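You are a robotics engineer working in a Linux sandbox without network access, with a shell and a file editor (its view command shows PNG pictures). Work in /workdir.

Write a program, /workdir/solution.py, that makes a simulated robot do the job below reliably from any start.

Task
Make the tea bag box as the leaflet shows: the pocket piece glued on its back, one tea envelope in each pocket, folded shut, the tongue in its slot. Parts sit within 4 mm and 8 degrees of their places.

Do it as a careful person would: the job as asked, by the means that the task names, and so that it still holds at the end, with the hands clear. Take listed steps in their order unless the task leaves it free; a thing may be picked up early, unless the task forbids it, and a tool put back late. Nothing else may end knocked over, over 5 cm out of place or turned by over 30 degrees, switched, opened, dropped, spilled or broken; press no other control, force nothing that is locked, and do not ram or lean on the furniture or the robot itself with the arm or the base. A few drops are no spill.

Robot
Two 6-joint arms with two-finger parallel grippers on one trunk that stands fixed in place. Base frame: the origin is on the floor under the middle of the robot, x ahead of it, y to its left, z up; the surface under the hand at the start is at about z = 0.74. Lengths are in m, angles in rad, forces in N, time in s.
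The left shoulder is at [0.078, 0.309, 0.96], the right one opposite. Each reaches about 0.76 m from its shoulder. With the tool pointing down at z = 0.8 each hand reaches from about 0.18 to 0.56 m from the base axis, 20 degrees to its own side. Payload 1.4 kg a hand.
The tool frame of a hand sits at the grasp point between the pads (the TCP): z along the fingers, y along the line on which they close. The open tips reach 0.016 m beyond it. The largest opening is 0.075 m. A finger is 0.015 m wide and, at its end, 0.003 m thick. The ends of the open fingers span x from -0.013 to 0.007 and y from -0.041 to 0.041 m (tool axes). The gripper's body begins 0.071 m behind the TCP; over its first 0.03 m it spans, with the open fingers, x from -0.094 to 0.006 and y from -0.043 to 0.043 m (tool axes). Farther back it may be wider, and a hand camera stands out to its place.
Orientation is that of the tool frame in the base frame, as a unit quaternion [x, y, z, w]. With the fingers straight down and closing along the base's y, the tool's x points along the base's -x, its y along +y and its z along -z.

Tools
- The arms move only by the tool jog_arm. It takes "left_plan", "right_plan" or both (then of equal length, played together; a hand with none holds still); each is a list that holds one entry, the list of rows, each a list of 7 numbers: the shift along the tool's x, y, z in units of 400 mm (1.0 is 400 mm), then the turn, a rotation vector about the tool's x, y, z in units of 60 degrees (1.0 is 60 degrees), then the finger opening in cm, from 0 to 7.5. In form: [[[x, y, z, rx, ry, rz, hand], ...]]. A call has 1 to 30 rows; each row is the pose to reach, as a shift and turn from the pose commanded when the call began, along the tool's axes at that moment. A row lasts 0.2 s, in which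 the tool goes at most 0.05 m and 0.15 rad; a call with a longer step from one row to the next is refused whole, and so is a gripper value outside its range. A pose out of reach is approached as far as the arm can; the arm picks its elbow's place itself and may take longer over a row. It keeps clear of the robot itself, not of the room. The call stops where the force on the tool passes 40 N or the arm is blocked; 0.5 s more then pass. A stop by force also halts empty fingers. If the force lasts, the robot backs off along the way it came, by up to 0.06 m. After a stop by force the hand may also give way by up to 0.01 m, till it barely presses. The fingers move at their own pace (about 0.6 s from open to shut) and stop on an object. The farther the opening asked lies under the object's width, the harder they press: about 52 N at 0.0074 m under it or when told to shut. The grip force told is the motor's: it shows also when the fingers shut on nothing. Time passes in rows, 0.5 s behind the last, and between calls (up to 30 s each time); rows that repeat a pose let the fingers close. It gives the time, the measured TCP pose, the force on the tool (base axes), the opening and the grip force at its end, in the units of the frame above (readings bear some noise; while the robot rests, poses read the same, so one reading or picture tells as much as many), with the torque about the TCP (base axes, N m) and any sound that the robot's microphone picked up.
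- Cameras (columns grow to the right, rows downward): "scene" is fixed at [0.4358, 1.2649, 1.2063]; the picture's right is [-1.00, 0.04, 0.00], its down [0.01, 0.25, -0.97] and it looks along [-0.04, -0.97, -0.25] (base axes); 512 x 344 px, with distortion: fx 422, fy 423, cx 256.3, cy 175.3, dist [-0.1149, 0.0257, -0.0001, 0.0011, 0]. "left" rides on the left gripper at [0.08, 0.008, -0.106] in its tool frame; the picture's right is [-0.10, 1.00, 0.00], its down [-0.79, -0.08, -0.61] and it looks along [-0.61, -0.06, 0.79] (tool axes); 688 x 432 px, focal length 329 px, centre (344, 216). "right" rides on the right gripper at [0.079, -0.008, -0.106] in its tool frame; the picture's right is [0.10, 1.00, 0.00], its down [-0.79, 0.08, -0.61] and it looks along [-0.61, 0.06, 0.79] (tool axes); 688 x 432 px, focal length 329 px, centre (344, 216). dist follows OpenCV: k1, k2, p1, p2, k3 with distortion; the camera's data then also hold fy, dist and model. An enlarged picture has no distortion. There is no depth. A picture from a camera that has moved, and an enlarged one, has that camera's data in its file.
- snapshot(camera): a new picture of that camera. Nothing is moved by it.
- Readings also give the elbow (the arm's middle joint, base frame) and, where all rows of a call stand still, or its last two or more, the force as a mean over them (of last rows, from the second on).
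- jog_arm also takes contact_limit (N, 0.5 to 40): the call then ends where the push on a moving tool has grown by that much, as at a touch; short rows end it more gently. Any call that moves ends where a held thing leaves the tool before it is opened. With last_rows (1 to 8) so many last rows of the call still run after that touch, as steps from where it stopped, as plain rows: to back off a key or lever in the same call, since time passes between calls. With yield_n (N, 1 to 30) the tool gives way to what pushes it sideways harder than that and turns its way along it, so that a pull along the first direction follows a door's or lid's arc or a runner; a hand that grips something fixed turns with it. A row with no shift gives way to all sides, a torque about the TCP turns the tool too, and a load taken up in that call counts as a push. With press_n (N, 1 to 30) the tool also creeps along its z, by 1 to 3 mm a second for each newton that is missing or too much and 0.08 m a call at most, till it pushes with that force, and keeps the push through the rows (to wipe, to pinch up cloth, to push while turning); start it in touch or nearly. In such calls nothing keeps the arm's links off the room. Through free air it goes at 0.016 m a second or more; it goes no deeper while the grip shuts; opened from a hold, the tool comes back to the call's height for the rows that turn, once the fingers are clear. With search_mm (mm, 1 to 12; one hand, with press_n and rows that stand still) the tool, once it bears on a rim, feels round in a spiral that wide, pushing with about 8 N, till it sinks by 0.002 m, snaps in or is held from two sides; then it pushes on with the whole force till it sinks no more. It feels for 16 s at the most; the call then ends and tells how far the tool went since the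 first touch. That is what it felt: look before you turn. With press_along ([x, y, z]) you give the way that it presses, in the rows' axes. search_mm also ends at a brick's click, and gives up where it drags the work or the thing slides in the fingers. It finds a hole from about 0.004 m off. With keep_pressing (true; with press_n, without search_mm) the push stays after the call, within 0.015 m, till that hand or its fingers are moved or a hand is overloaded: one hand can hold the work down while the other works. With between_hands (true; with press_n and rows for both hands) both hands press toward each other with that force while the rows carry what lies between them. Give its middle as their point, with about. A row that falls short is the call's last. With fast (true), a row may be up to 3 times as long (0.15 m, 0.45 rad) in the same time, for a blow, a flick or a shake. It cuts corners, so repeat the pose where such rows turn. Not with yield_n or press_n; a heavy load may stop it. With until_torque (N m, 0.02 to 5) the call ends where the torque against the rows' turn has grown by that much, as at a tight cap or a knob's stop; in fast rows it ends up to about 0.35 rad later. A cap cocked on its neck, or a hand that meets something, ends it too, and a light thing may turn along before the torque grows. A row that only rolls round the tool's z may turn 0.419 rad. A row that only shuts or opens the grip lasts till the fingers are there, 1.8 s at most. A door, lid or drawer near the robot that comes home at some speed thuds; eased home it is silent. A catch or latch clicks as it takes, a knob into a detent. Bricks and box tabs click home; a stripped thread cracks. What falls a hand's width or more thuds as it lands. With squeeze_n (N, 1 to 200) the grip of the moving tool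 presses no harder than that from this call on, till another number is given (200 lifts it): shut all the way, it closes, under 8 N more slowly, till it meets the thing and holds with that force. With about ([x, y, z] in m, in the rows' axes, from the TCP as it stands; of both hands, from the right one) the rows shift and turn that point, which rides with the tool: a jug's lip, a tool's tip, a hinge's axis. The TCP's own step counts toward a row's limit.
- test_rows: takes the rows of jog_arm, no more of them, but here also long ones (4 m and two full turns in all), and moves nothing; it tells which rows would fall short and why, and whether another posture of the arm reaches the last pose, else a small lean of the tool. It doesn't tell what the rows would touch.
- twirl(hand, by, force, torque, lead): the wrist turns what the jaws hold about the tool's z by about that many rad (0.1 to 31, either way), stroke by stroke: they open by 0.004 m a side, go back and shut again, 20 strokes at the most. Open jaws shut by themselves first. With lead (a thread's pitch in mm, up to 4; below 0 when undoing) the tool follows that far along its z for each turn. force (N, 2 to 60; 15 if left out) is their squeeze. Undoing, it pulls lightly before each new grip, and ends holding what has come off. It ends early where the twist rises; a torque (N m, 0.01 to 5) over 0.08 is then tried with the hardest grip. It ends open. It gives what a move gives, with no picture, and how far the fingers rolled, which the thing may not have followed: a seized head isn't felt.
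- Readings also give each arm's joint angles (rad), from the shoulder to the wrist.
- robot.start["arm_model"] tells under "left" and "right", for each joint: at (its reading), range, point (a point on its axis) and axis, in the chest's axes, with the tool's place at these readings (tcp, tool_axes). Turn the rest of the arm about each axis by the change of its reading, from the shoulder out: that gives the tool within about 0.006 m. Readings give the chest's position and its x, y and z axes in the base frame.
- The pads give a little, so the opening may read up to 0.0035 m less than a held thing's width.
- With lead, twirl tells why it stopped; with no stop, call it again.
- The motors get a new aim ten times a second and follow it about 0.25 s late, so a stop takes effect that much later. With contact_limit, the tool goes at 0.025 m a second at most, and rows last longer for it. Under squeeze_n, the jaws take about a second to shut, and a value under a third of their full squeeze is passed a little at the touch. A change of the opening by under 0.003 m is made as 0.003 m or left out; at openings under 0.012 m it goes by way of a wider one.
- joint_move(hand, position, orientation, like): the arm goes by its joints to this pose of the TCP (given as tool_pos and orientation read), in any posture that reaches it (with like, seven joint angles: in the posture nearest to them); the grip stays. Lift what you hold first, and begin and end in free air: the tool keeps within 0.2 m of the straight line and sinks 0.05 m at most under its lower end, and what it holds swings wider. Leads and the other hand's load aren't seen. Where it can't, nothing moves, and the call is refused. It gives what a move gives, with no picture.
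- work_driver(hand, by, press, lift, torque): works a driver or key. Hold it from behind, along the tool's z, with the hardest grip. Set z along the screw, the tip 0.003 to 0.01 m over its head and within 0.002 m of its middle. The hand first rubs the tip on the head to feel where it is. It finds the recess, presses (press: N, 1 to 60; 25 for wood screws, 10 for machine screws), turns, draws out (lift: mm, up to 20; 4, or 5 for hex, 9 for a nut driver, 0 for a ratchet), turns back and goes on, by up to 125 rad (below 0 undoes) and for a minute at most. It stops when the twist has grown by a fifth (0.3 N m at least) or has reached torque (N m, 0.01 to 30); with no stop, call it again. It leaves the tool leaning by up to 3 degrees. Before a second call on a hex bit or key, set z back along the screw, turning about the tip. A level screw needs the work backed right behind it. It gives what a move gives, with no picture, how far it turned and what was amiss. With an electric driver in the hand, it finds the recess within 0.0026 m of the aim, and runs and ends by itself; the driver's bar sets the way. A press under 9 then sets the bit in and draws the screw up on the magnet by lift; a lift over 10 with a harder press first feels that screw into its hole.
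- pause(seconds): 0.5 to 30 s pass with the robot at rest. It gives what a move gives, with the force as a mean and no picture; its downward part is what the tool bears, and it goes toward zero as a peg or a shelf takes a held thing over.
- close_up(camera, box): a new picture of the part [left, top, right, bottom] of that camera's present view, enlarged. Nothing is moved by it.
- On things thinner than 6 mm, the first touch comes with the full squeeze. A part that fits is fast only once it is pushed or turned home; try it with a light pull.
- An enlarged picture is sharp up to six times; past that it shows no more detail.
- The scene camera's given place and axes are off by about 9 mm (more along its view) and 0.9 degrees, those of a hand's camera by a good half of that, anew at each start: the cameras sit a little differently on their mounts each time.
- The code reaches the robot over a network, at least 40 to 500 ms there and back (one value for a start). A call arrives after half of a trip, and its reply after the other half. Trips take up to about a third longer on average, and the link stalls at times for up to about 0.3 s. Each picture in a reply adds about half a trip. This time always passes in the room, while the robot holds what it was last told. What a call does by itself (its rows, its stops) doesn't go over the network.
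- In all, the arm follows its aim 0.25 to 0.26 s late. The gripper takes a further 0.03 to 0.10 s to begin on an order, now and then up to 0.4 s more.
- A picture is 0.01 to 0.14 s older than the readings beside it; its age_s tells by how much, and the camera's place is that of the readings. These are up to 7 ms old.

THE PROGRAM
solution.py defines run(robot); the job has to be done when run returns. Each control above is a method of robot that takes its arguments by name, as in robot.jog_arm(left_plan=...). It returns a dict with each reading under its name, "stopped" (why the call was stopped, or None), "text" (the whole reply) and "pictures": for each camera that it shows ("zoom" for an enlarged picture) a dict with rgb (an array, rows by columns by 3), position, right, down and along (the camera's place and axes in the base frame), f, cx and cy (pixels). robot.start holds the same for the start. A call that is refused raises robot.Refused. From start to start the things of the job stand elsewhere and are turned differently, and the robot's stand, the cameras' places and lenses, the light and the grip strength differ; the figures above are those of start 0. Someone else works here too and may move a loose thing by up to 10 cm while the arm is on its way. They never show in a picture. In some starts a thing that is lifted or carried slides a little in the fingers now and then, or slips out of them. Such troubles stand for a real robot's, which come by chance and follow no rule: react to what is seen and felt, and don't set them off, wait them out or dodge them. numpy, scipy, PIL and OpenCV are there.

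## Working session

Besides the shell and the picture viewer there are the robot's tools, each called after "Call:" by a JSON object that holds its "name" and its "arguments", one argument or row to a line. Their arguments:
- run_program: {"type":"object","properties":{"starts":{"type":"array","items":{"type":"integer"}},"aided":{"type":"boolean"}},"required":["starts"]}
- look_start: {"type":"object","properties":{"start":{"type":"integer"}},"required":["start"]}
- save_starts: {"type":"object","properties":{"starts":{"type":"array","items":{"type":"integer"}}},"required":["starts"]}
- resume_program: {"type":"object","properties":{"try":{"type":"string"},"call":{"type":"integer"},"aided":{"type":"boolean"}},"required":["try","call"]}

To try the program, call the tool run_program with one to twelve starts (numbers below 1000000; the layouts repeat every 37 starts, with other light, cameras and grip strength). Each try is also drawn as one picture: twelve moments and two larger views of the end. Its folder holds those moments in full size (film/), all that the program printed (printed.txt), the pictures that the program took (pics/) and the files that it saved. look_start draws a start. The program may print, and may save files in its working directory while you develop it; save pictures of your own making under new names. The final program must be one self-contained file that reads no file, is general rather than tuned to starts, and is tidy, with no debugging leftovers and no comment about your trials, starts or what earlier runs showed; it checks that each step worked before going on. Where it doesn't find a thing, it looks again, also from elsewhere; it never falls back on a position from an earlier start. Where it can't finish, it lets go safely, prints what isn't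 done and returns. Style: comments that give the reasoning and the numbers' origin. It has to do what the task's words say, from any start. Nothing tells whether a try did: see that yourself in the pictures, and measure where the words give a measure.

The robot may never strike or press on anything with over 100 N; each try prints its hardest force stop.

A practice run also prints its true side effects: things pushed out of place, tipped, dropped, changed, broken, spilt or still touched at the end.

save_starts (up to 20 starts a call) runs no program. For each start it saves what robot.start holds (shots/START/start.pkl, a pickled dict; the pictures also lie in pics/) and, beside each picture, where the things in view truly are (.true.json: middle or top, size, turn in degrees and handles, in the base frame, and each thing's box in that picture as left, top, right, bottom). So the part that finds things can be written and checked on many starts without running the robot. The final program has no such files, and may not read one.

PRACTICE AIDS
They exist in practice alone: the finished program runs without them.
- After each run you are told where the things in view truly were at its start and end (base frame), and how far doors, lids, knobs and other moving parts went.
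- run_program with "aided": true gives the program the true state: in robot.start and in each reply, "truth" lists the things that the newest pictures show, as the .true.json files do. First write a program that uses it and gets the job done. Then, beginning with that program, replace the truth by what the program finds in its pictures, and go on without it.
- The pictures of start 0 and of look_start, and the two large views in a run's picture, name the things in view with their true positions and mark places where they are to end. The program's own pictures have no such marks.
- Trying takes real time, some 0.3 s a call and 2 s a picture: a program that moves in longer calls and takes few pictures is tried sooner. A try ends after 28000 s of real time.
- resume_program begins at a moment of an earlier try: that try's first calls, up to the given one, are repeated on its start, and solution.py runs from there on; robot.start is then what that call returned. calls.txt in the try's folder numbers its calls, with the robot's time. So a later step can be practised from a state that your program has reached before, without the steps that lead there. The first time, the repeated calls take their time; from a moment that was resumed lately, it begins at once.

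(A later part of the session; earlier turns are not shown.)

```bash
cd /workdir && ./o 053 260
```

```text
/workdir/runs/053_start0
#327 t439 (0, 0, 0) 1 0 | -0.50  0.25 -0.89 | -0.50  0.25 -0.89 | -0.50  0.25 -0.79
#330 t443 (0, 0, 0) 1 0 | -0.50  0.25 -0.79 | -0.50  0.25 -0.69 | -0.50  0.25 -0.69
#333 t447 (0, 0, 0) 1 0 | -0.50  0.25 -0.69 | -0.48  0.25 -0.59 | -0.48  0.25 -0.59
#336 t452 (0.5, 0, 0) 1 0 |  0.51  0.21  0.20 |  1.22 -0.10  0.68 |  1.30 -0.06  0.68
#339 t456 (1, 0, 0) 1 0 |  1.30 -0.06  0.68 |  1.30 -0.06  0.68 |  1.43 -0.10  0.68
#342 t460 (1.5, 0, 0) 1 0 |  2.59 -0.05  1.26 |  2.72 -0.09  1.35 |  2.85 -0.13  1.35
#345 t464 (2, 0, 0) 1 0 |  2.85 -0.13  1.35 |  2.85 -0.13  1.35 |  2.85 -0.13  1.25
#348 t469 (2.5, 0, 0) 1 0 |  3.87 -0.47  1.23 |  3.87 -0.47  1.23 |  3.96 -0.43  1.12
#351 t473 (3, 0, 0) 1 0 |  3.96 -0.43  1.12 |  3.96 -0.43  1.12 |  4.00 -0.52  1.12
#354 t477 (2.5, 0, 0) 1 0 |  4.00 -0.52  1.12 |  4.09 -0.47  1.02 |  4.09 -0.47  1.02
#357 t481 (2, 0, 0) 1 0 |  1.34 -0.65 -1.74 |  1.21 -0.60 -1.73 |  1.21 -0.60 -1.63
#360 t486 (1.5, 0, 0) 1 0 |  1.21 -0.60 -1.53 |  1.21 -0.60 -1.53 |  1.21 -0.61 -1.43
#363 t490 (1, 0, 0) 1 0 |  1.21 -0.61 -1.43 |  1.21 -0.61 -1.43 |  1.21 -0.61 -1.33
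#366 t494 (0.5, 0, 0) 1 0 | -1.06  0.08 -1.78 | -1.19  0.12 -1.78 | -1.19  0.12 -1.68
#369 t498 (0, 0, 0) 1 0 | -1.19  0.12 -1.68 | -1.19  0.12 -1.58 | -1.19  0.12 -1.48
#372 t503 (-0.5, 0, 0) 1 0 | -1.19  0.12 -1.48 | -1.19  0.12 -1.48 | -1.06  0.08 -1.38
#375 t507 (-1, 0, 0) 1 0 | -1.19  0.34 -1.07 | -1.19  0.34 -1.07 | -1.19  0.34 -0.97
#378 t512 (0, 0, 0) 5 0 | -1.27 -0.15 -0.98 | -1.18 -0.11 -0.98 | -1.05 -0.15 -0.88
#381 t517 (1, 0, 0) 5 0 |  1.73 -0.50  1.56 |  1.81 -0.45  1.56 |  1.82 -0.46  1.57
#384 t522 (2, 0, 0) 5 0 |  2.81 -0.26  1.15 |  2.81 -0.26  1.15 |  2.85 -0.35  1.05
#387 t527 (3, 0, 0) 5 0 |  4.05 -0.60  1.02 |  4.09 -0.69  1.02 |  4.09 -0.69  0.92
#390 t532 (2, 0, 0) 5 0 |  4.18 -0.64  0.92 |  4.18 -0.64  0.92 |  4.18 -0.64  0.92
#393 t538 (1, 0, 0) 5 0 | -0.12 -0.53 -1.80 | -0.20 -0.57 -1.80 | -0.20 -0.58 -1.70
#396 t542 (0, 0, 0) 5 0 | -0.72  0.04 -1.29 | -0.72  0.03 -1.19 | -0.72  0.03 -1.19
#399 t548 (6, 0, 0) 4 2 |  7.54 -0.29  0.96 |  7.62 -0.25  0.96 |  7.67 -0.34  0.95
#402 t553 (0, 0, 0) 4 2 | -0.85 -0.15 -0.99 | -0.98 -0.10 -0.98 | -0.98 -0.10 -0.98
#405 t558 (-6, 0, 0) 4 2 | -7.05  0.15 -1.67 | -7.01  0.06 -1.57 | -6.92  0.10 -1.37
#408 t564 (0, 0, 0) 4 2 |  1.31 -0.51  1.47 |  1.31 -0.51  1.47 |  1.35 -0.59  1.47
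#411 t569 (6, 0, 0) 4 2 |  6.72 -0.61  0.77 |  6.74 -0.61  0.77 |  6.82 -0.57  0.77
#414 t574 (0.5, 0, 0) 4 2 | -0.85  0.08 -1.38 | -0.85  0.08 -1.38 | -0.89  0.17 -1.28
#417 t580 (6, 0, 0) 4 2 |  7.28 -0.66  1.46 |  7.37 -0.61  1.46 |  7.41 -0.70  1.45
#420 t585 (1, 0, 0) 4 2 |  0.61 -0.26 -1.31 |  0.61 -0.26 -1.21 |  0.61 -0.26 -1.11
#423 t589 (0, 0, 1) 1 0 | -0.81 -0.02 -0.48 | -0.93  0.03 -0.48 | -0.93  0.02 -0.38
#426 t593 (0, 0, 2) 1 0 | -0.62 -0.38  0.91 | -0.62 -0.38  1.01 | -0.62 -0.38  1.11
#429 t598 (0, 0, 3) 1 0 | -0.62 -0.38  1.11 | -0.62 -0.38  1.11 | -0.62 -0.39  1.21
#432 t602 (0, 0, 2) 1 0 | -0.79 -0.03  0.72 | -0.79 -0.03  0.82 | -0.79 -0.03  0.82
#435 t606 (0, 0, 1) 1 0 | -0.92 -0.43  0.71 | -0.79 -0.47  0.81 | -0.96 -0.11 -0.78
#438 t611 (0, 0, 0) 1 0 | -0.96 -0.11 -0.78 | -0.96 -0.11 -0.68 | -0.96 -0.11 -0.68
#438 t611 end cpu 0.7402
```

View /tmp/m.png

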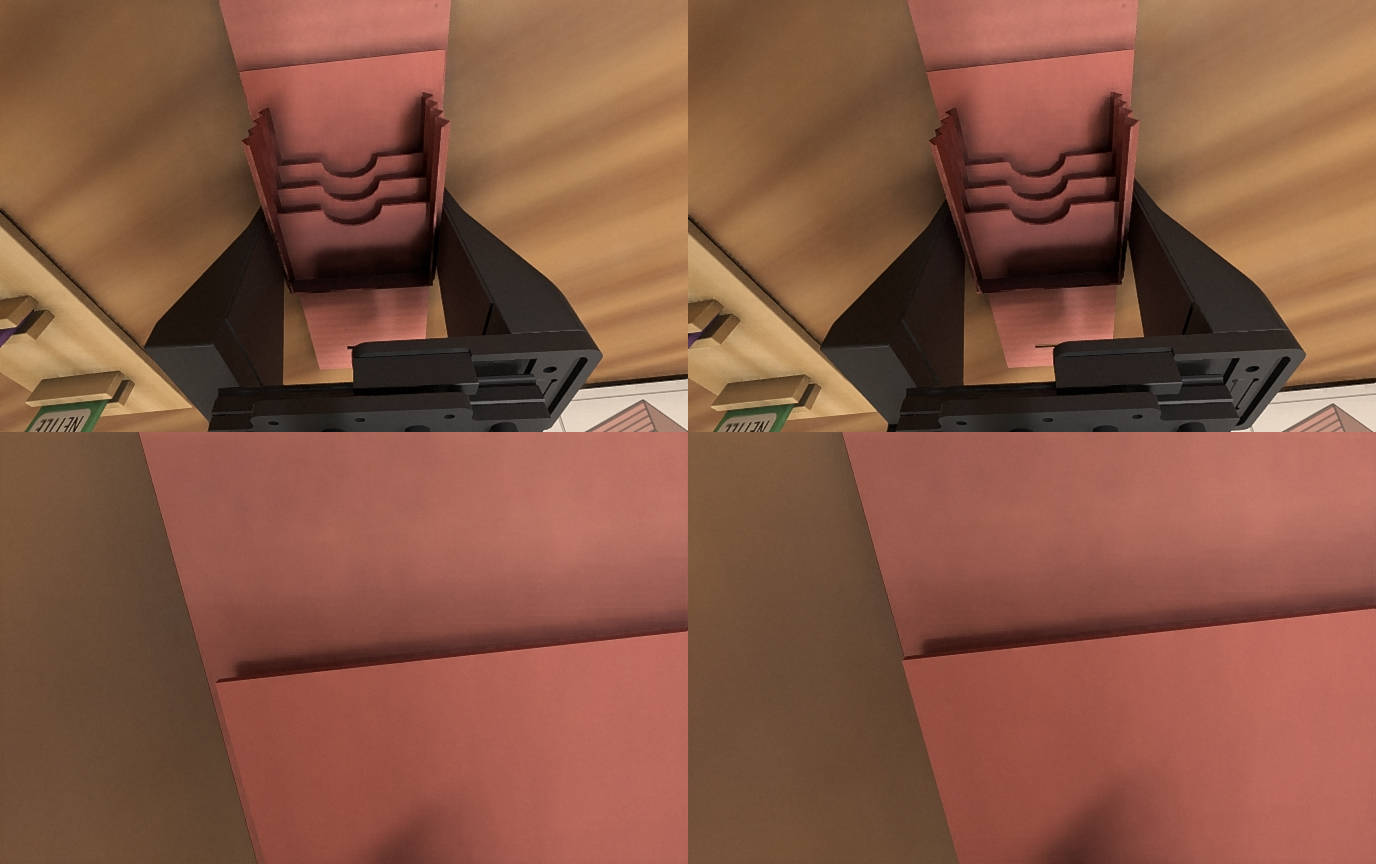

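```bash
cd /workdir && ls && wc -l src/*.py && cat build.py && cat devkit.py
```

```text
build.py
dev0.py
devkit.py
dry.py
exp
kin.py
m1.py
m1b.py
m2.py
m3.py
mont.py
o
pics
runs
shots
solution.py
src
start0
t1.py
t10.py
t11.py
t12.py
t13.py
t14.py
t15.py
t16.py
t17.py
t2.py
t20.py
t21.py
t22.py
t23.py
t3.py
t4.py
t5.py
t6.py
t7.py
t8.py
t9.py
vis0.py
  137 src/a_geom.py
  122 src/b_shapes.py
  278 src/c_eyes.py
  203 src/d_arm.py
   98 src/e_room.py
  293 src/f_survey.py
  174 src/g_handle.py
  164 src/h_glue.py
   78 src/i_box.py
   97 src/j_fill.py
  229 src/k_fold.py
 1873 total
# build.py main.py [run tag]: dev build -> solution.py ; build.py final -> the deliverable
import sys,glob,re,base64,zlib,pickle
src=''.join(open(f).read() for f in sorted(glob.glob('/workdir/src/[a-y]_*.py')))
if sys.argv[1]=='final':
    out=''.join(l for l in (src+open('/workdir/src/z_run.py').read()).splitlines(True) if not l.rstrip().endswith('# DEV'))
else:
    c=''
    if len(sys.argv)>2:
        d=glob.glob(f'/workdir/runs/{sys.argv[2]}*')[0]; raw=open(f'{d}/ck_{sys.argv[3]}.pkl','rb').read(); c=base64.b64encode(zlib.compress(raw)).decode(); print('resume',d.split('/')[-1],'call',pickle.loads(raw)['n'])
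    out=src+open('/workdir/devkit.py').read()+f'CHECKPOINT={c!r}\n'+open(sys.argv[1]).read()
compile(out,'solution.py','exec'); open('/workdir/solution.py','w').write(out)

# ---------------- DEV HARNESS ----------------
import pickle,base64,zlib,traceback,sys
np.set_printoptions(precision=2,suppress=True,linewidth=200)
_out=open('out.txt','w'); _R=[None]
def note(*a):
    r=_R[0]; print('#%d t%.0f'%(r.n,r.t),*[(' '.join(str(x).split()) if isinstance(x,np.ndarray) else round(float(x),4) if isinstance(x,(float,np.floating)) else x) for x in a],file=_out,flush=True)
class Log:
    def __init__(s,robot,n=0):
        s.r=robot; s.start=robot.start; s.Refused=robot.Refused; s.log=[]; s.n=n; s.t=robot.start.get('time',0); s.truth=robot.start.get('truth'); s.pics=0
    def __getattr__(s,name):
        def f(**kw):
            s.n+=1; r=getattr(s.r,name)(**kw); s.t=r.get('time',s.t)
            if r.get('truth'): s.truth=r['truth']
            ex=[l for l in r['text'].split('\n') if not l.startswith(('time','left','right','chest','taken','stops so far')) and 'times; it has' not in l]
            if ex: note('   !!',ex)
            s.log.append((s.n,name,kw,{k:v for k,v in r.items() if k not in('pictures','text')})); return r
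        return f
def things():
    T=_R[0].truth or []; return T['things'] if isinstance(T,dict) else T
def tr(*names):
    return ' '.join(t['name'].split()[-1]+'='+(str(t['now']) if 'now' in t else '%s/%s/%s'%(np.array(t['centre'])*1000,t.get('yaw'),t.get('tilt'))) for t in things() if any(t['name'].endswith(n) for n in names))
HING=('box','bottom','front','top','flap','tongue')
def enc(o):
    if isinstance(o,Pose): return ('POSE',o.p,o.R)
    if isinstance(o,dict): return {k:enc(v) for k,v in o.items()}
    if isinstance(o,(list,tuple)): return type(o)(enc(v) for v in o)
    return o
def dec(o):
    if isinstance(o,tuple) and len(o)==3 and isinstance(o[0],str) and o[0]=='POSE': return Pose(o[1],o[2])
    if isinstance(o,dict): return {k:dec(v) for k,v in o.items()}
    if isinstance(o,(list,tuple)): return type(o)(dec(v) for v in o)
    return o
def armstate(a): return enc({k:v for k,v in vars(a).items() if k not in('robot','chain')})
def ck(job,tag):
    st=dict(n=_R[0].n,t=_R[0].t,model=job.model_,arms={h:armstate(a) for h,a in job.arms.items()},blocks=enc(job.room.blocks),
            job=enc({k:v for k,v in vars(job).items() if k not in('robot','arms','left','right','room','model_','pictured')}))
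    pickle.dump(st,open(f'ck_{tag}.pkl','wb')); note('== checkpoint',tag)
def restore(cls,robot,st):
    job=cls.__new__(cls); job.robot=robot; job.arms={}; job.model_=st['model']
    for h in('left','right'):
        a=job.arms[h]=Arm.__new__(Arm); a.robot=robot; a.chain=Chain(st['model'],h); vars(a).update(dec(st['arms'][h]))
    job.left,job.right=job.arms['left'],job.arms['right']; job.room=Room(job.arms); job.room.blocks=dec(st['blocks']); vars(job).update(dec(st['job'])); job.pictured={}; return job
_views=[]
_vinit=View.__init__
def _vi(s,arm,picture):
    _vinit(s,arm,picture); _views.append(dict(n=_R[0].n,hand=arm.hand,arm=armstate(arm),pos=list(picture['position']),truth=_R[0].truth))
if 'OFFLINE' not in globals(): View.__init__=_vi
def scene(tag,p,w=70):
    robot=_R[0]; c=JOB[0].model_['scene']; d=np.array(p)-c['position']; z=d@c['along']; W,H=c['size']
    u=c['cx']+c['f']*(d@c['right'])/z; v=c['cy']+c['f']*(d@c['down'])/z; hh=w*H/W
    u=np.clip(u,w,W-w); v=np.clip(v,hh,H-hh)
    robot.close_up(camera='scene',box=[int(u-w),int(v-hh),int(u+w),int(v+hh)]); note(tag,tr(*HING))
JOB=[None]
def run(robot):
    cls=globals().get('Job',Bench)
    if CHECKPOINT:
        st=pickle.loads(zlib.decompress(base64.b64decode(CHECKPOINT))); robot=_R[0]=Log(robot,st['n']); robot.t=st['t']; job=restore(cls,robot,st)
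    else:
        robot=_R[0]=Log(robot); job=cls(robot); c=robot.start['pictures']['scene']
        job.model_={k:robot.start[k] for k in('arm_model','chest position','chest axes')}
        job.model_['scene']={**{k:v for k,v in c.items() if k!='rgb'},'size':c['rgb'].shape[1::-1]}
    JOB[0]=job
    try: main(job)
    except Exception: note('CRASH',traceback.format_exc())
    finally: note('end cpu',time.process_time()); pickle.dump({'model':job.model_,'log':robot.log,'views':_views},open('log.pkl','wb'))
```

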